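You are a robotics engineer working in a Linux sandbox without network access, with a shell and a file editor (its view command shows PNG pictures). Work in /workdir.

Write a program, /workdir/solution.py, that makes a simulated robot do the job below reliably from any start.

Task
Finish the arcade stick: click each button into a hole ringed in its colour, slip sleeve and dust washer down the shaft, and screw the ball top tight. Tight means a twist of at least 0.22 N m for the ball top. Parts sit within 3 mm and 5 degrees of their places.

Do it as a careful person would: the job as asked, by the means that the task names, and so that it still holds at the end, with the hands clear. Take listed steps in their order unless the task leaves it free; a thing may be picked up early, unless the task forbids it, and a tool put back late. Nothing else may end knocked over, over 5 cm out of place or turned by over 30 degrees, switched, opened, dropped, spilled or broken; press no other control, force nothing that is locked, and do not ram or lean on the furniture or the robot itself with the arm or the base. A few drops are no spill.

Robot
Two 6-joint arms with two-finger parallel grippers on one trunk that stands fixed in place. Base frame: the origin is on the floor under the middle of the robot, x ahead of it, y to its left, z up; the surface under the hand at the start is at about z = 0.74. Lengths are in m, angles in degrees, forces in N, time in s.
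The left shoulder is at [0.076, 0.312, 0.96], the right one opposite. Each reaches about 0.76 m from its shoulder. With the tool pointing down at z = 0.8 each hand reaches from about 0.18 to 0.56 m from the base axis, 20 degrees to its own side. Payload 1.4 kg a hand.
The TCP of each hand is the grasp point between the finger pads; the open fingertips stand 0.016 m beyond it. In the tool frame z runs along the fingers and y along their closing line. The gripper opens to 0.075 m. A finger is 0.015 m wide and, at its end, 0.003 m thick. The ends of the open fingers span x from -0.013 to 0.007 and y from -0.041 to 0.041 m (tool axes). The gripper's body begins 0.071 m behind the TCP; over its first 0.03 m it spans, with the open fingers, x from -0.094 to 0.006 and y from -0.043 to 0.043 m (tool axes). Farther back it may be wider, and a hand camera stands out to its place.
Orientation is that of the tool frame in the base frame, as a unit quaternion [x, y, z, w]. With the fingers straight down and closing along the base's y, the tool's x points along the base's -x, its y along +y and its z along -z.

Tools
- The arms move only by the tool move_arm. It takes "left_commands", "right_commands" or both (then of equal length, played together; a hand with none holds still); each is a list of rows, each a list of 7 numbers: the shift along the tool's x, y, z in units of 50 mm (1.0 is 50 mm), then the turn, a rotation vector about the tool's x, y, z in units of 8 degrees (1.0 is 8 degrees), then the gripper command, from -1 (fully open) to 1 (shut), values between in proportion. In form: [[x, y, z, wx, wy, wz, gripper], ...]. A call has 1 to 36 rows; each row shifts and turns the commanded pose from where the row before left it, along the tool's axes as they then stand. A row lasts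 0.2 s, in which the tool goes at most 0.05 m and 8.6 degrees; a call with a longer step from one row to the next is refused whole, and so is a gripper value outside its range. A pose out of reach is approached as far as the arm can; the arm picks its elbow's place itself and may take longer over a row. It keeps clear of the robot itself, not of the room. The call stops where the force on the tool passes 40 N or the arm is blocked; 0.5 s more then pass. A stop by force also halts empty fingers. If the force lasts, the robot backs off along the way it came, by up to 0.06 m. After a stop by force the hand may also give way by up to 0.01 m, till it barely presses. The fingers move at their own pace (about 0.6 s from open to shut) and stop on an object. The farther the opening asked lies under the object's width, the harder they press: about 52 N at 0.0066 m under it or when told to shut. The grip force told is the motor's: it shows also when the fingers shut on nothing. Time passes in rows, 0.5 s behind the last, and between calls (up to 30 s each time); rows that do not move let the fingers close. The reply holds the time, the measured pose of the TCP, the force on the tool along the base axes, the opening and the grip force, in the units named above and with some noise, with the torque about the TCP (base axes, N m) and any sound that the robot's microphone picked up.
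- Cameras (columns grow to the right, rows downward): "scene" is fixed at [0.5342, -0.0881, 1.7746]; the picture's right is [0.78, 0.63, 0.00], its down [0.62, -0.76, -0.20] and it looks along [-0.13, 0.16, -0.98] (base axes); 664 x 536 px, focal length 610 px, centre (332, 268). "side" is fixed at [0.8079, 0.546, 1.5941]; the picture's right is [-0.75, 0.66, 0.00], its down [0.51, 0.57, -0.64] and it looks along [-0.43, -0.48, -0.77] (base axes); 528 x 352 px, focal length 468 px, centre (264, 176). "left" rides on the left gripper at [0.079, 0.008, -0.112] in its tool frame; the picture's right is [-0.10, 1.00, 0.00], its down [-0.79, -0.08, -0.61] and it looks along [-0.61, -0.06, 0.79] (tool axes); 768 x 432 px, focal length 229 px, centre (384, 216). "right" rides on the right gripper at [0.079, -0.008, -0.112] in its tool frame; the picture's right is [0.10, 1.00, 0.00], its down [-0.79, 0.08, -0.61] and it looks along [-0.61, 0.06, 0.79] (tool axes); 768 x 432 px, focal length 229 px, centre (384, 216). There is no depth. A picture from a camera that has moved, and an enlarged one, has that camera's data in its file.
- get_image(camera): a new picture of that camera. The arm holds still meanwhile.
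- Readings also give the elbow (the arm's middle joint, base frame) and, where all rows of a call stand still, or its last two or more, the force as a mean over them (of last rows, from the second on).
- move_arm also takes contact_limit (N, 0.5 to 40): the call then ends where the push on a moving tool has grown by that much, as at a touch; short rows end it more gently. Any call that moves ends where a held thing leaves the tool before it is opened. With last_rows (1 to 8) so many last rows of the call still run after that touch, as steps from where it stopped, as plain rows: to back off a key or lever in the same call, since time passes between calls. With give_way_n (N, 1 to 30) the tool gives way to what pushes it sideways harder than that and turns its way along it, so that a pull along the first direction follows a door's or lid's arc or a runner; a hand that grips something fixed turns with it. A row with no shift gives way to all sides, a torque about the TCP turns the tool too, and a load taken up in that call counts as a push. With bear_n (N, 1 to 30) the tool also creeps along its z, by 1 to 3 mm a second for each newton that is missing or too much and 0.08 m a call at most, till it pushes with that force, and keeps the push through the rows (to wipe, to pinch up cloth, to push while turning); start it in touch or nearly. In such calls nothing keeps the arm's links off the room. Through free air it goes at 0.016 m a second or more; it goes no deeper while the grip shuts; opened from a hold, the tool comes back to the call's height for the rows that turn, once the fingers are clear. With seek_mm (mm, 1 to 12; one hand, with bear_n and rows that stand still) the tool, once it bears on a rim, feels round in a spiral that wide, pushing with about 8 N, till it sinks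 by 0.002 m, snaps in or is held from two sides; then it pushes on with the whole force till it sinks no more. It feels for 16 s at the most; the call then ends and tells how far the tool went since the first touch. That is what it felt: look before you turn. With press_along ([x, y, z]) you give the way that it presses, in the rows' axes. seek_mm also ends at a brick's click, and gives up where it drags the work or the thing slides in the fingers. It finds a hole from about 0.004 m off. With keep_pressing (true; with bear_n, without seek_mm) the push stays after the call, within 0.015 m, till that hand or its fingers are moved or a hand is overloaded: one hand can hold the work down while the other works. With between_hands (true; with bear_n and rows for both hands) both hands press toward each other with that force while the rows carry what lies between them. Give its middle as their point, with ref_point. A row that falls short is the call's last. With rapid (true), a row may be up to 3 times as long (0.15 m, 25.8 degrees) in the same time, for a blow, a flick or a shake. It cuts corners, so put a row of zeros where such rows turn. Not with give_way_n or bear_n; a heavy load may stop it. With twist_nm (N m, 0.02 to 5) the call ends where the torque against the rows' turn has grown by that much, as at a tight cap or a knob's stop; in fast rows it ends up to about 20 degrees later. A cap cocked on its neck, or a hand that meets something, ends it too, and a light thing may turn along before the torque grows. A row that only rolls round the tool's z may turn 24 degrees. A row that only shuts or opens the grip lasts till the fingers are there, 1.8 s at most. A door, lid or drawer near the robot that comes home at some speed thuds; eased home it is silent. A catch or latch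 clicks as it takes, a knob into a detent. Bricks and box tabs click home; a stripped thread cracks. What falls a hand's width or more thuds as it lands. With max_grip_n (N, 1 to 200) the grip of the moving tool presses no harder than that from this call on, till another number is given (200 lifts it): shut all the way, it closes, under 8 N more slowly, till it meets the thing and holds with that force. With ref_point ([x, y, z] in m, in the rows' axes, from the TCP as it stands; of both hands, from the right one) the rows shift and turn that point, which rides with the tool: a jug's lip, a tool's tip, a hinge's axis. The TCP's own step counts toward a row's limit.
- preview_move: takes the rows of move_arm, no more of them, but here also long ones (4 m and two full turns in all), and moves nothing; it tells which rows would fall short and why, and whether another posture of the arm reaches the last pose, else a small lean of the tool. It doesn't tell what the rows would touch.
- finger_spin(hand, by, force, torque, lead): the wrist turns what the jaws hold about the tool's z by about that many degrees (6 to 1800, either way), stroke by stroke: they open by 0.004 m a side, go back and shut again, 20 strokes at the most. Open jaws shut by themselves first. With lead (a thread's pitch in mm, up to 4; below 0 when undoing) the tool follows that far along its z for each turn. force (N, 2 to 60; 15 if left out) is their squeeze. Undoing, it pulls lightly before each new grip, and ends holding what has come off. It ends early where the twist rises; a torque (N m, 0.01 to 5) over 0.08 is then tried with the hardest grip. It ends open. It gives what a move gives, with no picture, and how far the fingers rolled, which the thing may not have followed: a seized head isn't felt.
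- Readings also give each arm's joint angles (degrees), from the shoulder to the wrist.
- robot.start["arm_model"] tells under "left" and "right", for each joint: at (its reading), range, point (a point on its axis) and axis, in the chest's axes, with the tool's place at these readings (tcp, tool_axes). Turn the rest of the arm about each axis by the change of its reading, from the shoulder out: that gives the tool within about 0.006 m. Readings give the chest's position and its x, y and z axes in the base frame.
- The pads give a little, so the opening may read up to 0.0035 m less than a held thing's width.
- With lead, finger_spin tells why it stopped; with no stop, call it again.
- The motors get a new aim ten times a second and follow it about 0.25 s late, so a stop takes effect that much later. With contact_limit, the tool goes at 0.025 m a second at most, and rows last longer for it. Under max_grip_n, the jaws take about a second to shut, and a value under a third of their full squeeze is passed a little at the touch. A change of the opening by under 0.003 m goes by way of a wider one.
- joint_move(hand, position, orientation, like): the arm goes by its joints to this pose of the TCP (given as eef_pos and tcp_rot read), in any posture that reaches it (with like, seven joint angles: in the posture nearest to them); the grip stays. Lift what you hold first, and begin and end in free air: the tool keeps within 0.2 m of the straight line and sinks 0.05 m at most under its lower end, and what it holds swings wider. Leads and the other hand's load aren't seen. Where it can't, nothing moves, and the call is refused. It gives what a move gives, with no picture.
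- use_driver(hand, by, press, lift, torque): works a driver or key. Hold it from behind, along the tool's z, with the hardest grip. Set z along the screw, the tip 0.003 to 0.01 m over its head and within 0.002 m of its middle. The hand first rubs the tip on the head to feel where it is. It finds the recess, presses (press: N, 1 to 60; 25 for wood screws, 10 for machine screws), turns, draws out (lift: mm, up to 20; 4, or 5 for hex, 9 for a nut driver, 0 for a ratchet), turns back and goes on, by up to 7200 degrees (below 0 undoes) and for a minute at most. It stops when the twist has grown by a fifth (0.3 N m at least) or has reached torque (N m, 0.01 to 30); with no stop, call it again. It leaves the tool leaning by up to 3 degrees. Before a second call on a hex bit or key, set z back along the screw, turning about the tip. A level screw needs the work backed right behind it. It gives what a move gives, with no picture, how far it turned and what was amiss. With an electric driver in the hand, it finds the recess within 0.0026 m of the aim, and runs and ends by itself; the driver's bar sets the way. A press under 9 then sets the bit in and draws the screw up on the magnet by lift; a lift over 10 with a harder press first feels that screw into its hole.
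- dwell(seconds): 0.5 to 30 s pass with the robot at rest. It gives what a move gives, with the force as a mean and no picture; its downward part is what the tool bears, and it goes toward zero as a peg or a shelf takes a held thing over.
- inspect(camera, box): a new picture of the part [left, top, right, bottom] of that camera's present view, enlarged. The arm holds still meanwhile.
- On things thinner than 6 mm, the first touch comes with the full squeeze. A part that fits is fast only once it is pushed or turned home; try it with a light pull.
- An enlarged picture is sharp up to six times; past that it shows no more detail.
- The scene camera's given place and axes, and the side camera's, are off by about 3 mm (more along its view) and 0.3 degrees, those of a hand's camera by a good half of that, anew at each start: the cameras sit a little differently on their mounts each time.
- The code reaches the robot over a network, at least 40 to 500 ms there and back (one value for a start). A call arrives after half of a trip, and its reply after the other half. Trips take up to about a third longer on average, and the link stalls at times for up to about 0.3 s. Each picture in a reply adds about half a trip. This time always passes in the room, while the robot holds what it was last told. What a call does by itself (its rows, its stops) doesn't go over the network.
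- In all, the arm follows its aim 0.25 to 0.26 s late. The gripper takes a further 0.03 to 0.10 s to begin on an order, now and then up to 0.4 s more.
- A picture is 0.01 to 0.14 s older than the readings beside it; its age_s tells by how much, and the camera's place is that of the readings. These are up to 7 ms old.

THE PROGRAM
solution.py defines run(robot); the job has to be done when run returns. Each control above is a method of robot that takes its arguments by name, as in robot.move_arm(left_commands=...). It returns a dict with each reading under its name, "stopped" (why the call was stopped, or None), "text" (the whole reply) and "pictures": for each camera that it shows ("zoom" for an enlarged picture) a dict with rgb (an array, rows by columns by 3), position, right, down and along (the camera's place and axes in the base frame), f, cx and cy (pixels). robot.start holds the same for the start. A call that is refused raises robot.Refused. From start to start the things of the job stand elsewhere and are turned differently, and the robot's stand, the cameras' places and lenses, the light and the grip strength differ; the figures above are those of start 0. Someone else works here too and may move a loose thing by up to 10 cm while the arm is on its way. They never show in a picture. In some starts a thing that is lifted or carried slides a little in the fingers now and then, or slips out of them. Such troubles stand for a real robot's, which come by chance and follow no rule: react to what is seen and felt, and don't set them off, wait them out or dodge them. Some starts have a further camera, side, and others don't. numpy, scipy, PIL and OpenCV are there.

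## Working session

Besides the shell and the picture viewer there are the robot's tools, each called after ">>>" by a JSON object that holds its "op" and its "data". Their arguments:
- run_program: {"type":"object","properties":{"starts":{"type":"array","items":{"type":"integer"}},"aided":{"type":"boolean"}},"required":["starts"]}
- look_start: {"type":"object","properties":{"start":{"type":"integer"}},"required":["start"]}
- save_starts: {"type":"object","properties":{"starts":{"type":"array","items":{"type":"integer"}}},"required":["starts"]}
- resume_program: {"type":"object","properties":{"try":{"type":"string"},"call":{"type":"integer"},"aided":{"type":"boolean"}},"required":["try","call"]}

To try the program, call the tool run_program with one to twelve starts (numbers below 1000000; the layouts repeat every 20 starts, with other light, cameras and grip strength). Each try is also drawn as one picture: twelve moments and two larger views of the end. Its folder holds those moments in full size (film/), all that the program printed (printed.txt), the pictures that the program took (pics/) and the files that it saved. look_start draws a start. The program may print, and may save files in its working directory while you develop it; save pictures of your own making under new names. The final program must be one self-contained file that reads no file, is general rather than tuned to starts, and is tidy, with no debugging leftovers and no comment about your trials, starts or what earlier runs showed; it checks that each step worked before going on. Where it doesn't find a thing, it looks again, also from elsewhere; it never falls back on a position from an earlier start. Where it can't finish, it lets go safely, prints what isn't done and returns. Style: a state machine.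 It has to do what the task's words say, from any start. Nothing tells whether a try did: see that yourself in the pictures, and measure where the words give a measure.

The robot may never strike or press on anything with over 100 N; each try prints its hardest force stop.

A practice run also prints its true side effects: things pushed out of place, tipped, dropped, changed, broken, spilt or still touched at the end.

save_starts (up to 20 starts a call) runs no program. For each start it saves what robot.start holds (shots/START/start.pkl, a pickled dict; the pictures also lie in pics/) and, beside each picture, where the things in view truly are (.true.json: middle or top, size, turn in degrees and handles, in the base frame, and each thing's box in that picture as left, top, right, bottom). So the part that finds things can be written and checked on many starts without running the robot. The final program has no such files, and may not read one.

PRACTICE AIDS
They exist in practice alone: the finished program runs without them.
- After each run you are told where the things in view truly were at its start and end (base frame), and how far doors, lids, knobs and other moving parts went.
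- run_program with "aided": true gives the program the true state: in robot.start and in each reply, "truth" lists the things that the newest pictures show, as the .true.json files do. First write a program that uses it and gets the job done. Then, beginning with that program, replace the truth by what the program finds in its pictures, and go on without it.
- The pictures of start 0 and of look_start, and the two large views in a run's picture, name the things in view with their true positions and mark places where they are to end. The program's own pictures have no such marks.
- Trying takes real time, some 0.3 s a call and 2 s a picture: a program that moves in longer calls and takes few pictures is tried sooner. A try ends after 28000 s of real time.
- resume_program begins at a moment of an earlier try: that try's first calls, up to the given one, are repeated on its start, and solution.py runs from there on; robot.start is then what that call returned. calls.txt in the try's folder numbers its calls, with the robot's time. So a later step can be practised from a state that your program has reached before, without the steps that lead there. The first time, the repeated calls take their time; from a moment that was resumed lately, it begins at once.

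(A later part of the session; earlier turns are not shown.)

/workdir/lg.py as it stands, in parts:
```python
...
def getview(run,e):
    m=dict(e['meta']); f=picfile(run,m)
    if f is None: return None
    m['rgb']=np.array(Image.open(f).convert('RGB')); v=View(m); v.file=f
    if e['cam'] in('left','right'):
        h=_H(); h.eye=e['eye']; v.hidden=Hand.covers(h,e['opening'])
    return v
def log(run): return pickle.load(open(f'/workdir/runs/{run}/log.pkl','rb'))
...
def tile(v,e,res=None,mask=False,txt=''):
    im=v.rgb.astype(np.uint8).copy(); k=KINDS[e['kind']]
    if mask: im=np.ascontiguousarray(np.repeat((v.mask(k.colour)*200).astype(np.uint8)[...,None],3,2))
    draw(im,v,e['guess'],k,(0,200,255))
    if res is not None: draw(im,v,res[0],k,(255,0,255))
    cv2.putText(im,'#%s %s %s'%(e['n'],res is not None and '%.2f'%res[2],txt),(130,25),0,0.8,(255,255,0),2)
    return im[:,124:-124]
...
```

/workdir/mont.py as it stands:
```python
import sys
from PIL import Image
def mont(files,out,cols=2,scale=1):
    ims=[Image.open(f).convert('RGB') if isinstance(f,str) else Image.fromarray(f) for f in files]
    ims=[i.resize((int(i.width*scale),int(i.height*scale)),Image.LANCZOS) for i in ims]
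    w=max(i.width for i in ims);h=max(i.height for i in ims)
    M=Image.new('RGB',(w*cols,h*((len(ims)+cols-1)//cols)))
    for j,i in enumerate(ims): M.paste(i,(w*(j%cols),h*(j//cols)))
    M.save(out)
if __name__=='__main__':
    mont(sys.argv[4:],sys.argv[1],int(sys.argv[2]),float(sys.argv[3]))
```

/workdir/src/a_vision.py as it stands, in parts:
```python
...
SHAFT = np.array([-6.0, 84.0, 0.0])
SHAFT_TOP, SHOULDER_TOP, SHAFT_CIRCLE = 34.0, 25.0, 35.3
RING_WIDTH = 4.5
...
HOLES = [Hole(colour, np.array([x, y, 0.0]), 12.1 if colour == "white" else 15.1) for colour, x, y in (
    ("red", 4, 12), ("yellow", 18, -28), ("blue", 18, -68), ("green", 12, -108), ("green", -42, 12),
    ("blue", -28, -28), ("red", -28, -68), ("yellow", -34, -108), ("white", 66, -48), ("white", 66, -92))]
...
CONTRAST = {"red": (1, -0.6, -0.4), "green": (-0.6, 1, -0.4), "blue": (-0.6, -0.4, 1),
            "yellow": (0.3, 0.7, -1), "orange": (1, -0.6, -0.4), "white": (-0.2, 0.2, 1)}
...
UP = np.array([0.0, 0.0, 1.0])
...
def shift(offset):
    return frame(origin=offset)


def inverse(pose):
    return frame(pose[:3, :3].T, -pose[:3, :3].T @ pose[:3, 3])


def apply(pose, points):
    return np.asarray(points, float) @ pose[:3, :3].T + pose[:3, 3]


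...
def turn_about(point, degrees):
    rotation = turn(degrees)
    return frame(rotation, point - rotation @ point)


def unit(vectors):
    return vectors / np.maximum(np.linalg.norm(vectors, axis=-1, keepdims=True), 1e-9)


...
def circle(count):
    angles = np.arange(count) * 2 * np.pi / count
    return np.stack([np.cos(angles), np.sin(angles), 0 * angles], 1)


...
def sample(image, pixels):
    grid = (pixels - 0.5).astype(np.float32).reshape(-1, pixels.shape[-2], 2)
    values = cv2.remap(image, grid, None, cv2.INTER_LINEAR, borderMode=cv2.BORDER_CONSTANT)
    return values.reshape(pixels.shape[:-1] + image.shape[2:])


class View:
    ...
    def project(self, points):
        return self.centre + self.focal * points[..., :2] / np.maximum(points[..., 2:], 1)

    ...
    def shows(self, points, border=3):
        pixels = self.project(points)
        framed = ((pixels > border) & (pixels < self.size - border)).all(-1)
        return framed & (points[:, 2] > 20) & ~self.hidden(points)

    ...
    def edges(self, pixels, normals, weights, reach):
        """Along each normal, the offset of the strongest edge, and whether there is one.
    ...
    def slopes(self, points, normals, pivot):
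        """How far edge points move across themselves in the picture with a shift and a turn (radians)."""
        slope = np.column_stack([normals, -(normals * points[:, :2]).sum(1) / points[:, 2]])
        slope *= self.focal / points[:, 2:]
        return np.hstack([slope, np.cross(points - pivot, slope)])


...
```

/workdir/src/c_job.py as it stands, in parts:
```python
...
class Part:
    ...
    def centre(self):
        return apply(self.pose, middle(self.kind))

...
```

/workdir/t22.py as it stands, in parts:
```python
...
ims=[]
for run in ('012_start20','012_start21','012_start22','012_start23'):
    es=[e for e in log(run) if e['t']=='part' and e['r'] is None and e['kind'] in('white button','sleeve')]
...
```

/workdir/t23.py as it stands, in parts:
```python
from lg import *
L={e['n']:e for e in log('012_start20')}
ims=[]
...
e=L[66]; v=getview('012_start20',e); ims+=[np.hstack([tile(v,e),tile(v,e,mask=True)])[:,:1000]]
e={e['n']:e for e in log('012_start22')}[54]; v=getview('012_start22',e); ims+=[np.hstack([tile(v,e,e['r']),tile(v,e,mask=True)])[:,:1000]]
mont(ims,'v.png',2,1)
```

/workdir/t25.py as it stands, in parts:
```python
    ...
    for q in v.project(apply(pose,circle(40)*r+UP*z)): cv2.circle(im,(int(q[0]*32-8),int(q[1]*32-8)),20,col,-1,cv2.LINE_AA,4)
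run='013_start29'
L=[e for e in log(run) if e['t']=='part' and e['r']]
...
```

View /workdir/v.png

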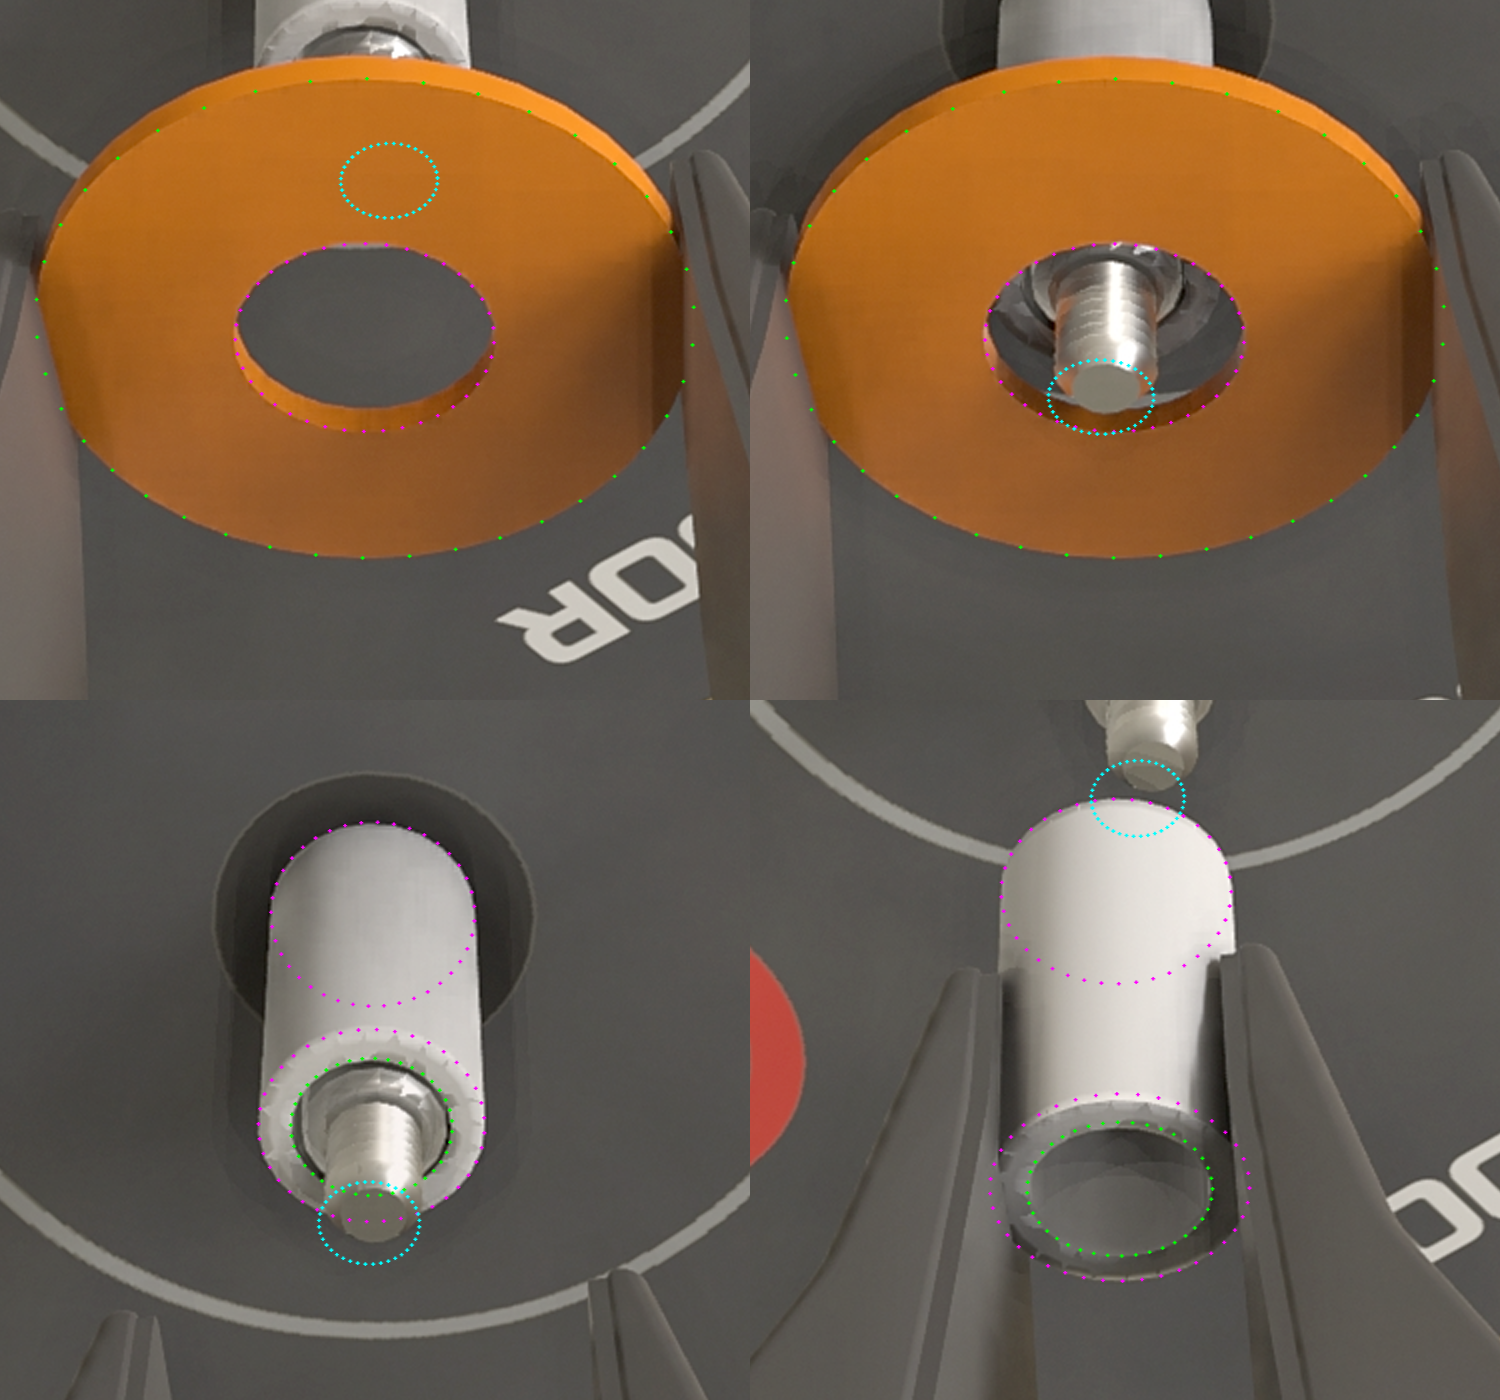

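```bash
cd /workdir; cat > t26.py <<'E'
from lg import *
import random
random.seed(0)
# bundle: per-rim centre offset and radius
rims=[[h.centre.copy(),h.radius+g,s,h.colour,i] for i,h in enumerate(HOLES) for g,s in((0,-1),(RING_WIDTH,1))]+[[SHAFT.copy(),SHAFT_CIRCLE+.6*s,s,'white',10] for s in(-1,1)]
data=[]
for run in ('013_start22','013_start25','013_start29','013_start35','012_start20','012_start23','012_start21','012_start22'):
    es=[e for e in log(run) if e['t']=='panel' and e['r'] and len(e['filled'])<3 and e['r'][1]>330]
    es=es[:1]+random.sample(es[1:],min(len(es)-1,9))
    for e in es:
        v=getview(run,e); pose=e['r'][0]; eye=inverse(pose)[:3,3]; rows=[]
        f=v.hidden
        if e['held'] is not None: v.hidden=lambda p:f(p)|(np.linalg.norm(np.cross(unit(p),apply(inverse(e['eye'])@e['held'],UP*10)),axis=1)<24)
        for j,(c,r,s,col,i) in enumerate(rims):
            if i in e['filled']: continue
            cir=circle(48); P=c+cir*r; N=np.cross(np.cross(UP,cir*s),eye-P); seen=v.shows(apply(pose,P))
            if seen.sum()<3: continue
            n=unit((N[seen]@pose[:3,:3].T)[:,:2]); px=v.project(apply(pose,P[seen]))
            off,found=v.edges(px,n,np.tile(CONTRAST[col],(len(px),1)),2.5)
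            for a,b,cc in zip((px+off[:,None]*n)[found],n[found],cir[seen][found]): rows.append([j,*a,*b,*cc])
        data.append((v,pose,np.array(rows)))
print(len(data))
C=np.array([r[0] for r in rims]); Rr=np.array([r[1] for r in rims]); idx=np.array([r[4] for r in rims])
def res(v,pose,rows,d):
    j=rows[:,0].astype(int); P=C[j]+np.column_stack([d[:22].reshape(11,2)[idx[j]],0*j])+rows[:,5:8]*(Rr[j]+d[22:][j])[:,None]
    return ((rows[:,1:3]-v.project(apply(pose,P)))*rows[:,3:5]).sum(1),apply(pose,P)
d=np.zeros(44); poses=[p for _,p,_ in data]
for it in range(8):
    H=np.eye(44)*1e-2; g=-d*1e-2; store=[];tot=[]
    for k in range(20): H[k,k]+=30; g[k]-=30*d[k]
    for (v,_,rows),pose in zip(data,poses):
        r,P=res(v,pose,rows,d); w=1/(1+(r/.5)**2)**2; piv=P.mean(0)
        A=v.slopes(P,rows[:,3:5],piv); B=np.stack([(r-res(v,pose,rows,d+np.eye(44)[k]*.01)[0])/.01 for k in range(44)],1)
        Ai=np.linalg.inv(A.T@(A*w[:,None])); AB=A.T@(B*w[:,None]); Ar=A.T@(w*r)
        H+=B.T@(B*w[:,None])-AB.T@Ai@AB; g+=B.T@(w*r)-AB.T@Ai@Ar; store.append((Ai,AB,Ar,piv)); tot.append(np.median(abs(r)))
    st=np.linalg.solve(H,g); d+=st
    for i,(Ai,AB,Ar,piv) in enumerate(store):
        s=Ai@(Ar-AB@st); poses[i]=shift(s[:3])@turn_about(piv,np.degrees(s[3:]))@poses[i]
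    print(np.mean(tot))
print(d[:22].reshape(11,2).T); print(d[22:].reshape(11,2).T)
E
python t26.py
```

```text
80
0.35635569163698866
0.175049128374211
0.15737933081264457
0.15298800188926615
0.1510786664220774
0.14987578552407338
0.14943080835623573
0.14929334479494155
[[ 0.03  0.06  0.02 -0.07  0.02  0.01 -0.02 -0.07  0.05 -0.02  0.16]
 [ 0.05 -0.06  0.03  0.09 -0.01 -0.09 -0.02 -0.09  0.02  0.08  1.17]]
[[-0.47 -0.59 -0.64 -0.8  -0.27 -0.27 -0.39 -0.65 -0.6  -0.63 -0.15]
 [ 0.23  0.27  0.31  0.22  0.25  0.25  0.23  0.2   0.39  0.37  0.36]]
```

```bash
cd /workdir && wc -l src/*.py && cat mk.sh && cat src/a_vision.py
```

```text
  528 src/a_vision.py
  229 src/b_hand.py
  499 src/c_job.py
    2 src/x1.py
   25 src/x2.py
   28 src/x3.py
  113 src/z_dev.py
 1424 total
#!/bin/bash
# usage: mk.sh [extra dev file] | mk.sh final
cd /workdir
if [ "$1" = final ]; then cat src/a_vision.py src/b_hand.py src/c_job.py > solution.py; else cat src/a_vision.py src/b_hand.py src/c_job.py src/z_dev.py $1 > solution.py; fi
python -c "import solution" && wc -l solution.py
"""Finish the arcade stick: ten buttons, the shaft sleeve, the dust washer and the ball top.

Lengths are in mm, angles in degrees and poses are 4x4 matrices. The case frame has its origin in
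the middle of the panel's face, x away from the robot, y to the left and z up. The arms' readings
are too coarse for the fits, so every fine move is steered by the hand cameras: the printed rings
tell where a hand is, and a part's outline tells where it lies or how it sits in the fingers.
"""
from collections import Counter, namedtuple
from dataclasses import dataclass

import cv2
import numpy as np
from scipy.optimize import least_squares, linear_sum_assignment
from scipy.spatial.transform import Rotation

# ---------------------------------------------------------------------------------- the kit

TABLE_HEIGHT = 740.0
TABLE_Z, BOARD_Z = -58.0, -50.0
CASE_HALF, BOARD_HALF = np.array([92.5, 140.0]), np.array([100.0, 278.0])
SHAFT = np.array([-6.0, 84.0, 0.0])
SHAFT_TOP, SHOULDER_TOP, SHAFT_CIRCLE = 34.0, 25.0, 35.3
RING_WIDTH = 4.5
SEATED_Z = -20.0

# A shape is a stack of convex turned pieces, each given by its corners (radius, height) from below.
# grip_z is the height on the part at which it is gripped, pad_z where that lies on the fingers,
# and gap the room left on either side of it as the fingers come down.
Kind = namedtuple("Kind", "name colour shape width height grip_z pad_z gap")


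def button_kind(colour, radius):
    shape = [[(radius - 2.05, 0), (radius - 0.3, 2.55), (radius - 0.3, 20.1)],
             [(radius + 1.65, 20.1), (radius + 1.65, 22.6), (radius + 0.9, 23.6)],
             [(radius - 3.1, 23.6), (radius - 3.1, 26.6), (radius - 3.45, 27.15)]]
    return Kind(colour + " button", colour, shape, 2 * radius + 3.2, 27.5, 21.5, 10, 7)


BUTTONS = {colour: button_kind(colour, 12 if colour == "white" else 15)
           for colour in ("red", "yellow", "blue", "green", "white")}
SLEEVE = Kind("sleeve", "grey", [[(7, 0), (7, 26)]], 14, 26, 19, 9, 8)
WASHER = Kind("dust washer", "orange", [[(19, 0), (19, 2)]], 38, 2, 1, 11.5, 6)
BALL = Kind("ball top", "orange", [[(17.5 * np.cos(a), 15.5 + 17.5 * np.sin(a)) for a in np.linspace(-1.09, 1.55, 24)]],
            35, 33, 15.5, 10, 4)

Hole = namedtuple("Hole", "colour centre radius")
HOLES = [Hole(colour, np.array([x, y, 0.0]), 12.1 if colour == "white" else 15.1) for colour, x, y in (
    ("red", 4, 12), ("yellow", 18, -28), ("blue", 18, -68), ("green", 12, -108), ("green", -42, 12),
    ("blue", -28, -28), ("red", -28, -68), ("yellow", -34, -108), ("white", 66, -48), ("white", 66, -92))]

# Weights on red, green and blue that make a colour stand out from wood and from the dark panel.
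CONTRAST = {"red": (1, -0.6, -0.4), "green": (-0.6, 1, -0.4), "blue": (-0.6, -0.4, 1),
            "yellow": (0.3, 0.7, -1), "orange": (1, -0.6, -0.4), "white": (-0.2, 0.2, 1)}

# ---------------------------------------------------------------------------------- geometry

UP = np.array([0.0, 0.0, 1.0])


def frame(rotation=np.eye(3), origin=(0, 0, 0)):
    pose = np.eye(4)
    pose[:3, :3], pose[:3, 3] = rotation, origin
    return pose


def shift(offset):
    return frame(origin=offset)


def inverse(pose):
    return frame(pose[:3, :3].T, -pose[:3, :3].T @ pose[:3, 3])


def apply(pose, points):
    return np.asarray(points, float) @ pose[:3, :3].T + pose[:3, 3]


def turn(degrees):
    return Rotation.from_rotvec(degrees, degrees=True).as_matrix()


def turn_vector(rotation):
    return Rotation.from_matrix(rotation).as_rotvec(degrees=True)


def turn_about(point, degrees):
    rotation = turn(degrees)
    return frame(rotation, point - rotation @ point)


def unit(vectors):
    return vectors / np.maximum(np.linalg.norm(vectors, axis=-1, keepdims=True), 1e-9)


def length(vector):
    return float(np.linalg.norm(vector))


def angle_between(a, b):
    return float(np.degrees(np.arccos(np.clip(unit(a) @ unit(b), -1, 1))))


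def circle(count):
    angles = np.arange(count) * 2 * np.pi / count
    return np.stack([np.cos(angles), np.sin(angles), 0 * angles], 1)


def middle(kind):
    return UP * kind.height / 2


def behind_piece(points, eye, piece, margin):
    """Whether the sight lines to the points pass through the cylinder that holds a turned piece."""
    radius, bottom, top = max(piece)[0] + margin, piece[0][1] - margin, piece[-1][1] + margin
    ray = eye - points
    a = (ray[:, :2] ** 2).sum(1) + 1e-9
    b = (ray[:, :2] * points[:, :2]).sum(1)
    root = b * b - a * ((points[:, :2] ** 2).sum(1) - radius ** 2)
    half = np.sqrt(np.maximum(root, 0))
    rise = np.where(np.abs(ray[:, 2]) < 1e-9, 1e-9, ray[:, 2])
    low, high = (bottom - points[:, 2]) / rise, (top - points[:, 2]) / rise
    enter = np.maximum(np.maximum((-b - half) / a, np.minimum(low, high)), 0)
    leave = np.minimum(np.minimum((-b + half) / a, np.maximum(low, high)), 1)
    return (root > 0) & (enter < leave)


def behind_part(points, eye, kind, pose, margin):
    points, eye = apply(inverse(pose), points), apply(inverse(pose), eye)
    return np.any([behind_piece(points, eye, piece, margin) for piece in kind.shape], 0)


def piece_outline(piece, eye, count):
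    """Rows of azimuth, radius, height and the normal's elevation along a convex piece's outline."""
    corners = np.array(piece, float)
    faces = np.diff(corners, axis=0)
    elevations = np.concatenate([[-np.pi / 2], np.arctan2(-faces[:, 0], faces[:, 1]), [np.pi / 2]])
    distance, bearing = np.hypot(eye[0], eye[1]) + 1e-9, np.arctan2(eye[1], eye[0])
    around = (np.arange(count) + 0.5) * 2 * np.pi / count
    rows = []
    for (radius, height), low, high in zip(corners, elevations, elevations[1:]):
        grazing = np.arctan((radius - distance * np.cos(around)) / (eye[2] - height + 1e-9))
        rows += [(bearing + a, radius, height, e) for a, e in zip(around, grazing) if low < e <= high]
    spacing = 2 * np.pi * max(corners[:, 0].max(), 10) / count * length(eye) / distance
    for start, face, elevation in zip(corners, faces, elevations[1:]):
        cosine = (start[0] - np.tan(elevation) * (eye[2] - start[1])) / distance
        steps = round(length(face) / spacing) if abs(cosine) < 1 else 0
        rows += [(bearing + side * np.arccos(cosine), *(start + face * (step + 0.5) / steps), elevation)
                 for step in range(steps) for side in (-1, 1)]
    return np.array(rows).reshape(-1, 4)


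def silhouette(shape, eye, count):
    """Points on the outlines of a shape's pieces seen from the eye, with the surface's normals there."""
    points, normals = [], []
    for piece in shape:
        azimuth, radius, height, elevation = piece_outline(piece, eye, count).T[:, :, None]
        radial = np.hstack([np.cos(azimuth), np.sin(azimuth), 0 * azimuth])
        rim = radial * radius + UP * height
        free = np.ones(len(rim), bool)
        for other in shape:
            if other is not piece:
                free &= ~behind_piece(rim, eye, other, 0.1)
        points.append(rim[free])
        normals.append((radial * np.cos(elevation) + UP * np.sin(elevation))[free])
    return np.vstack(points), np.vstack(normals)


# ---------------------------------------------------------------------------------- pictures

def ramp(value, low, high):
    return np.clip((value - low) / (high - low), 0, 1)


def sample(image, pixels):
    grid = (pixels - 0.5).astype(np.float32).reshape(-1, pixels.shape[-2], 2)
    values = cv2.remap(image, grid, None, cv2.INTER_LINEAR, borderMode=cv2.BORDER_CONSTANT)
    return values.reshape(pixels.shape[:-1] + image.shape[2:])


class View:
    """A picture with its camera. hidden tells which points, in the camera's frame, are covered."""

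    def __init__(self, picture):
        self.rgb = np.asarray(picture["rgb"], np.float32)
        self.focal = float(picture["f"])
        self.centre = np.array([picture["cx"], picture["cy"]], float)
        self.size = np.array(self.rgb.shape[1::-1], float)
        axes = np.array([picture["right"], picture["down"], picture["along"]], float).T
        self.pose = frame(Rotation.from_matrix(axes).as_matrix(), 1000 * np.array(picture["position"]))
        self.hidden = lambda points: np.zeros(len(points), bool)
        self.masks, self.slant = {}, None

    def project(self, points):
        return self.centre + self.focal * points[..., :2] / np.maximum(points[..., 2:], 1)

    def ray(self, pixel):
        return np.append((pixel - self.centre) / self.focal, 1)

    def shows(self, points, border=3):
        pixels = self.project(points)
        framed = ((pixels > border) & (pixels < self.size - border)).all(-1)
        return framed & (points[:, 2] > 20) & ~self.hidden(points)

    def mask(self, colour):
        """How much each pixel looks like the colour, from 0 to 1."""
        if not self.masks:
            soft = cv2.GaussianBlur(self.rgb, (0, 0), 0.7)
            red, green, blue = np.moveaxis(np.log(soft + 4), 2, 0)
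            warm, sunny = red - green, green - blue
            self.masks = {
                "red": ramp(warm - 0.9 * sunny, 0.12, 0.4),
                "green": ramp(np.minimum(-warm, sunny), 0.1, 0.3),
                "blue": ramp(-sunny, 0.08, 0.28),
                "yellow": ramp(sunny - 2 * np.abs(warm - 0.15), 0.6, 0.85),
                "orange": ramp(warm, 0.36, 0.5) * ramp(sunny - 0.6 * warm, 0, 0.2),
                "pale": ramp(np.abs(sunny - 0.05) + np.abs(warm), 0.5, 0.3)}
            self.masks["white"] = self.masks["pale"] * ramp(soft[..., 2], 60, 90)
            self.masks["grey"] = self.masks["pale"] * ramp(soft[..., 2], 45, 75)
        return self.masks[colour]

    def sharpness(self, angle):
        """How sharp an edge each pixel lies on, from 0 to 1, across a direction in the picture."""
        if self.slant is None:
            soft = cv2.GaussianBlur(self.rgb, (0, 0), 0.8)
            self.slant = [cv2.Sobel(soft, -1, dx, 1 - dx, scale=1 / 8) for dx in (1, 0)]
        across, along = (np.linalg.norm(self.slant[0] * np.float32(np.cos(a)) + self.slant[1] * np.float32(np.sin(a)), axis=2)
                         for a in (angle, angle + np.pi / 2))
        sharp = np.maximum(across - along - 0.6 * cv2.blur(across, (9, 9)), 0)
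        return sharp / (sharp + 1.5)

    def steps_across(self, pixels, normals, reach):
        """Offsets along each normal and the change of red, green and blue at each of them."""
        offsets = np.arange(-int(2 * reach) - 3, int(2 * reach) + 4) / 2
        line, along = pixels[:, None] + offsets[:, None] * normals[:, None], normals[:, None, ::-1] * (1, -1)
        profile = sum(sample(self.rgb, line + along * side) for side in (-1, 0, 1)) / 3
        fall = profile[:, :-2] - profile[:, 2:]
        return offsets[2:-2], (fall[:, :-2] + 2 * fall[:, 1:-1] + fall[:, 2:]) / 4

    def edges(self, pixels, normals, weights, reach):
        """Along each normal, the offset of the strongest edge, and whether there is one.

        With weights it is a fall of that mix of red, green and blue, else any change.
        """
        offsets, fall = self.steps_across(pixels, normals, reach)
        fall = np.linalg.norm(fall, axis=2) if weights is None else (fall * weights[:, None]).sum(2)
        peak, row = np.clip(fall.argmax(1), 1, len(offsets) - 2), np.arange(len(pixels))
        before, best, after = fall[row, peak - 1], fall[row, peak], fall[row, peak + 1]
        between = np.clip((before - after) / np.minimum(before - 2 * best + after, -1e-6), -2, 2)
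        return offsets[peak] + between / 4, (best > 3.5) & (best >= before) & (best >= after)

    def slopes(self, points, normals, pivot):
        """How far edge points move across themselves in the picture with a shift and a turn (radians)."""
        slope = np.column_stack([normals, -(normals * points[:, :2]).sum(1) / points[:, 2]])
        slope *= self.focal / points[:, 2:]
        return np.hstack([slope, np.cross(points - pivot, slope)])


Fit = namedtuple("Fit", "pose count share")


def visible_edges(view, pose, model):
    """A model's edge points in view, their normals in the picture and their colour weights."""
    points, normals, weights = model(inverse(pose)[:3, 3])
    seen = view.shows(apply(pose, points))
    return points[seen], unit((normals[seen] @ pose[:3, :3].T)[:, :2]), None if weights is None else weights[seen]


def refine(view, pose, model, reaches, pivot, slack_mm, slack_deg, near=0.8):
    """Pulls a model's edges onto the picture's, within ever shorter reaches (pixels).

    pose is the model's in the camera's frame. The slacks are how far it is likely to be off,
    in place and in turn about the pivot. The fit tells how many visible edge points agree.
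    """
    stiffness = np.diag([slack_mm ** -2.0] * 3 + [np.radians(slack_deg) ** -2.0] * 3)
    change, agree = np.zeros(6), np.zeros(0, bool)
    for reach in reaches:
        points, normals, weights = visible_edges(view, pose, model)
        if len(points) < 12:
            return Fit(pose, 0, 0.0)
        pixels = view.project(apply(pose, points))
        offsets, found = view.edges(pixels, normals, weights, reach)
        edges = pixels + offsets[:, None] * normals
        for _ in range(4):
            placed = apply(pose, points)
            misses = ((edges - view.project(placed)) * normals).sum(1)
            trust = found / (1 + (2 * misses / reach) ** 2) ** 2
            slope = view.slopes(placed, normals, pivot)
            step = np.linalg.solve(slope.T @ (slope * trust[:, None]) + stiffness,
                                   slope.T @ (trust * misses) - stiffness @ change)
            pose = shift(step[:3]) @ turn_about(pivot, np.degrees(step[3:])) @ pose
            pivot, change = pivot + step[:3], change + step
        agree = found & (np.abs(misses) < near)
    return Fit(pose, int(agree.sum()), float(agree.mean()))


def panel_model(filled):
    """The edges of the coloured rings and of the circle round the shaft, less what buttons cover."""
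    rims = [(hole.centre, hole.radius + grow, side, hole.colour, 32)
            for hole in HOLES for grow, side in ((0, -1), (RING_WIDTH, 1))]
    rims += [(SHAFT, SHAFT_CIRCLE + 0.6 * side, side, "white", 64) for side in (-1, 1)]
    points = np.vstack([centre + circle(count) * radius for centre, radius, _, _, count in rims])
    outward = np.vstack([circle(count) * side for _, _, side, _, count in rims])
    weights = np.vstack([np.tile(CONTRAST[colour], (count, 1)) for _, _, _, colour, count in rims])

    def model(eye):
        normals = np.cross(np.cross(UP, outward), eye - points)
        free = np.ones(len(points), bool)
        for hole in filled:
            free &= ~behind_part(points, eye, BUTTONS[hole.colour], shift(hole.centre + UP * SEATED_Z), 1.0)
        return points[free], normals[free], weights[free]
    return model


def ring_score(view, poses):
    """For many poses of the case at once: how well the rings' colours lie where they should."""
    score = np.zeros(len(poses))
    for hole in HOLES:
        ring = hole.centre + circle(10) * (hole.radius + RING_WIDTH / 2)
        pixels = view.project(np.einsum("nij,pj->npi", poses[:, :3, :3], ring) + poses[:, None, :3, 3])
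        score += sample(cv2.GaussianBlur(view.mask(hole.colour), (0, 0), 1.2), pixels).mean(1)
    return score


def search_panel(view, pose, slack_mm, slack_deg):
    """A rough pose of the case near a guess, by rounds of ever closer random tries."""
    random = np.random.default_rng(0)
    for scale in (1, 0.5, 0.25, 0.12):
        pivot = apply(pose, HOLES[2].centre) * (scale < 1)
        turns = turn(random.normal(size=(4000, 3)) * slack_deg * scale)
        moves = np.tile(np.eye(4), (len(turns), 1, 1))
        moves[1:, :3, :3] = turns[1:]
        moves[1:, :3, 3] = (pivot - turns @ pivot + random.normal(size=(len(turns), 3)) * slack_mm * scale)[1:]
        poses = moves @ pose
        pose = poses[ring_score(view, poses).argmax()]
    return pose


def fit_panel(view, guess, filled, pivot, slack_mm, slack_deg):
    """The case's pose in the camera's frame, or None where too little of the panel shows."""
    model, reaches = panel_model(filled), (6, 4, 3, 2, 1.5)
    fit = refine(view, guess, model, reaches, pivot, slack_mm, slack_deg)
    if fit.count and fit.share < 0.7:
        rough = search_panel(view, guess, slack_mm, slack_deg)
        fit = max(fit, refine(view, rough, model, reaches, pivot, slack_mm, slack_deg), key=lambda f: f.count)
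    return fit if fit.count >= 70 and fit.share >= 0.55 else None


def search_part(view, kind, pose, slack_mm):
    """Slides a part's outline over the picture to where the part's colour fills it best."""
    centre = apply(pose, middle(kind))
    points, normals = silhouette(kind.shape, inverse(pose)[:3, 3], 32)
    points = apply(pose, points)
    seen = view.shows(points)
    if seen.sum() < 8:
        return pose, 0.0
    scale = view.focal / centre[2]
    band = max(1.2, 0.06 * kind.width * scale)
    normals = unit((normals[seen] @ pose[:3, :3].T)[:, :2]) * band
    outline = view.project(points[seen]) - view.project(centre)
    steps = np.arange(-int(slack_mm * scale / band) - 1, int(slack_mm * scale / band) + 2) * band
    places = view.project(centre) + np.stack(np.meshgrid(steps, steps), -1).reshape(-1, 1, 2)
    mask = cv2.GaussianBlur(view.mask(kind.colour), (0, 0), band / 2)
    inside = (2 * sample(mask, places + outline - normals) + sample(mask, places + outline / 2)).mean(1) / 3
    score = inside - sample(mask, places + outline + normals).mean(1)
    near_best = np.maximum(score - score.max() + 0.04, 0)
    near_best *= np.linalg.norm(places[:, 0] - places[score.argmax(), 0], axis=1) < 2.5 * band
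    pixel = near_best @ places[:, 0] / near_best.sum()
    return shift(unit(view.ray(pixel)) * length(centre) - centre) @ pose, float(score.max())


def snap_outline(view, pose, model, pivot, across_mm, along_mm, slack_deg):
    """Of many random poses near a rough one, that whose outline runs along the most sharp edges.

    Glossy parts take on the colour of their surroundings at the rim, so sharpness is what counts.
    """
    random = np.random.default_rng(0)
    for scale in (1, 0.45, 0.2):
        points, normals, _ = visible_edges(view, pose, model)
        if len(points) < 12:
            break
        points, sight = apply(pose, points), unit(pivot)
        tries = random.normal(size=(3000, 6)) * scale
        tries[0] = 0
        tries[:, :3] = tries[:, :3] * across_mm + np.outer(tries[:, :3] @ sight, sight) * (along_mm - across_mm)
        tries[:, 3:] *= np.radians(slack_deg)
        moves = tries @ view.slopes(points, normals, pivot).T
        offsets, fall = view.steps_across(view.project(points), normals, 3 * moves.std() + 4)
        strength = np.linalg.norm(fall, axis=2).astype(np.float32)
        sharp = np.maximum(strength - 0.8 * cv2.blur(strength, (17, 1)), 0)
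        sharp = cv2.GaussianBlur(sharp / (sharp + 2.5), (0, 1), max(0.3 * moves.std(), 0.5))
        columns = np.clip(np.rint(2 * (moves - offsets[0])).astype(int), 0, len(offsets) - 1)
        best = tries[sharp[np.arange(len(points)), columns].mean(1).argmax()]
        pose = shift(best[:3]) @ turn_about(pivot, np.degrees(best[3:])) @ pose
        pivot = pivot + best[:3]
    return pose


def search_edges(view, kind, pose, slack_mm):
    """Slides a part's outline over the picture to where it runs along the most sharp edges, of any colour."""
    centre = apply(pose, middle(kind))
    points, normals, _ = visible_edges(view, pose, lambda eye: (*silhouette(kind.shape, eye, 48), None))
    if len(points) < 12:
        return pose
    spacing = max(0.4 * view.focal / centre[2], 1)
    steps = np.arange(-int(slack_mm / 0.4), int(slack_mm / 0.4) + 1) * spacing
    moves = np.stack(np.meshgrid(steps, steps), -1).reshape(-1, 2)
    sectors = np.rint(np.arctan2(normals[:, 1], normals[:, 0]) * 6 / np.pi).astype(int) % 6
    pixels, score = view.project(apply(pose, points)), 0
    for sector in set(sectors):
        sharp = cv2.GaussianBlur(view.sharpness(sector * np.pi / 6), (0, 0), 0.7 * spacing)
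        score += sample(sharp, moves[:, None] + pixels[sectors == sector]).sum(1)
    return shift(unit(view.ray(view.project(centre) + moves[score.argmax()])) * length(centre) - centre) @ pose


def colour_share(view, kind, pose):
    """How much of what lies inside a part's outline has the part's colour."""
    points = apply(pose, silhouette(kind.shape, inverse(pose)[:3, 3], 32)[0])
    points = 0.75 * points + 0.25 * apply(pose, middle(kind))
    points = points[view.shows(points)]
    colour = "pale" if kind.colour in ("white", "grey") else kind.colour
    return float(sample(view.mask(colour), view.project(points)).mean()) if len(points) else 0.0


def fit_part(view, kind, guess, slack_mm, slack_deg):
    """A part's pose in the camera's frame near a guess, or None where it isn't there."""
    close = view.focal / apply(guess, middle(kind))[2] > 3

    def model(eye):
        return *silhouette(kind.shape, eye, 96 if close else 48), None
    best = None
    for search in (search_edges, lambda *known: search_part(*known)[0]):
        pose = search(view, kind, guess, slack_mm)
        pose = snap_outline(view, pose, model, apply(pose, middle(kind)), 1.0, slack_mm / 2, slack_deg / 2)
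        fit = refine(view, pose, model, (2, 1.5, 1.5) if close else (1.5, 1), apply(pose, middle(kind)),
                     slack_mm, slack_deg, near=1.0 if close else 0.6)
        if fit.share > (best.share if best else 0.42) and colour_share(view, kind, fit.pose) > 0.4:
            best = fit
        if best and best.share > 0.8:
            break
    return best


def plan_grid(half_x, half_y, spacing, height):
    x, y = np.meshgrid(np.arange(-half_x, half_x, spacing), np.arange(-half_y, half_y, spacing), indexing="ij")
    return np.stack([x, y, np.full(x.shape, height)], -1)


def disc_kernel(inner, outer, spacing):
    steps = np.arange(-int(outer / spacing), int(outer / spacing) + 1) * spacing
    radii = np.hypot(*np.meshgrid(steps, steps))
    kernel = ((radii >= inner) & (radii <= outer)).astype(np.float32)
    return kernel / kernel.sum()


def find_case(view, filled):
    """The case's pose in the base frame and in the frame of a fixed camera, or None."""
    spacing, height = 2.0, TABLE_HEIGHT - TABLE_Z
    grid = plan_grid(350, 500, spacing, height) + (450, 0, 0)
    pixels = view.project(apply(inverse(view.pose), grid))
    rings = {hole.colour: cv2.filter2D(sample(view.mask(hole.colour), pixels), -1,
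                                       disc_kernel(hole.radius - 1, hole.radius + RING_WIDTH + 1, spacing))
             for hole in HOLES}
    hub, best = HOLES[2].centre, (0.0, None)
    for yaw in range(-180, 180, 4):
        rotation = turn(UP * yaw)
        votes = sum(np.roll(rings[hole.colour], np.rint(rotation @ (hub - hole.centre) / spacing)[:2].astype(int), (0, 1))
                    for hole in HOLES)
        if votes.max() > best[0]:
            best = (votes.max(), frame(rotation, grid.reshape(-1, 3)[votes.argmax()] - rotation @ hub))
    if best[1] is None:
        return None
    guess = inverse(view.pose) @ best[1]
    fit = refine(view, guess, panel_model(filled), (3, 2, 1.5, 1.5), apply(guess, hub), 4, 0.5)
    if fit.count < 120:
        return None
    seen = view.pose @ fit.pose
    sight = apply(seen, hub) - view.pose[:3, 3]
    rotation = turn(UP * np.degrees(np.arctan2(seen[1, 0], seen[0, 0])))
    case = frame(rotation, view.pose[:3, 3] + sight * (height - view.pose[2, 3]) / sight[2] - rotation @ hub)
    level = inverse(view.pose) @ case
    return case, shift(apply(fit.pose, hub) - apply(level, hub)) @ level


def ground(point):
    """The height of what lies under a point of the case frame."""
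    if (np.abs(point[:2]) < CASE_HALF).all():
        return 0.0
    return BOARD_Z if (np.abs(point[:2]) < BOARD_HALF).all() else TABLE_Z


def resting(kind, point):
    """The pose of a part that stands upright at a point; on the board the washer lies on its stand."""
    stand = 11 if kind is WASHER and ground(point) == BOARD_Z else 0
    return shift([point[0], point[1], ground(point) + stand])


def find_loose(view, case, kind, filled):
    """Places in the case frame where something like a loose part shows, each with a score."""
    spacing, radius, found = 2.0, 0.42 * kind.width, []
    for level, (half_x, half_y) in ((BOARD_Z - 4, (280, 460)), (0.0, CASE_HALF)):
        grid = plan_grid(half_x, half_y, spacing, level + max(kind.height / 2, 6))
        cover = sample(view.mask(kind.colour), view.project(apply(case, grid)))
        response = cv2.filter2D(cover, -1, disc_kernel(0, radius, spacing))
        response -= cv2.filter2D(cover, -1, disc_kernel(kind.width, 1.3 * kind.width, spacing))
        peaks = (response > 0.22) & (response == cv2.dilate(response, np.ones((int(radius) | 1,) * 2, np.uint8)))
        for point in grid[peaks][np.argsort(-response[peaks])][:40]:
            if (ground(point) == 0) == (level == 0) and view.shows(apply(case, point[None]))[0]:
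                found.append(judge_loose(view, case, kind, point, filled))
    return [(score, point) for score, point in found if score > 0.3]


def judge_loose(view, case, kind, point, filled):
    """How much the patch of colour at a point looks like the part, and where exactly it would stand."""
    start = resting(kind, point)
    pose, score = search_part(view, kind, case @ start, 6)
    eye, centre = inverse(case)[:3, 3], apply(inverse(case) @ pose, middle(kind))
    centre = eye + (centre - eye) * (apply(start, middle(kind))[2] - eye[2]) / (centre[2] - eye[2])

    def share(colour, radius):
        return sample(view.mask(colour), view.project(apply(case, centre + circle(16) * radius))).mean()
    hollow = (share(kind.colour, 2) + share(kind.colour, 4.5)) / 2 < 0.4
    if kind is not SLEEVE and hollow != (kind is WASHER):
        score = 0.0
    if ground(centre) == TABLE_Z and share("red", 32) > 0.4:
        score = 0.0
    if any(length((hole.centre - centre)[:2]) < 12 for hole in filled):
        score = 0.0
    return score, resting(kind, centre)[:3, 3]
```

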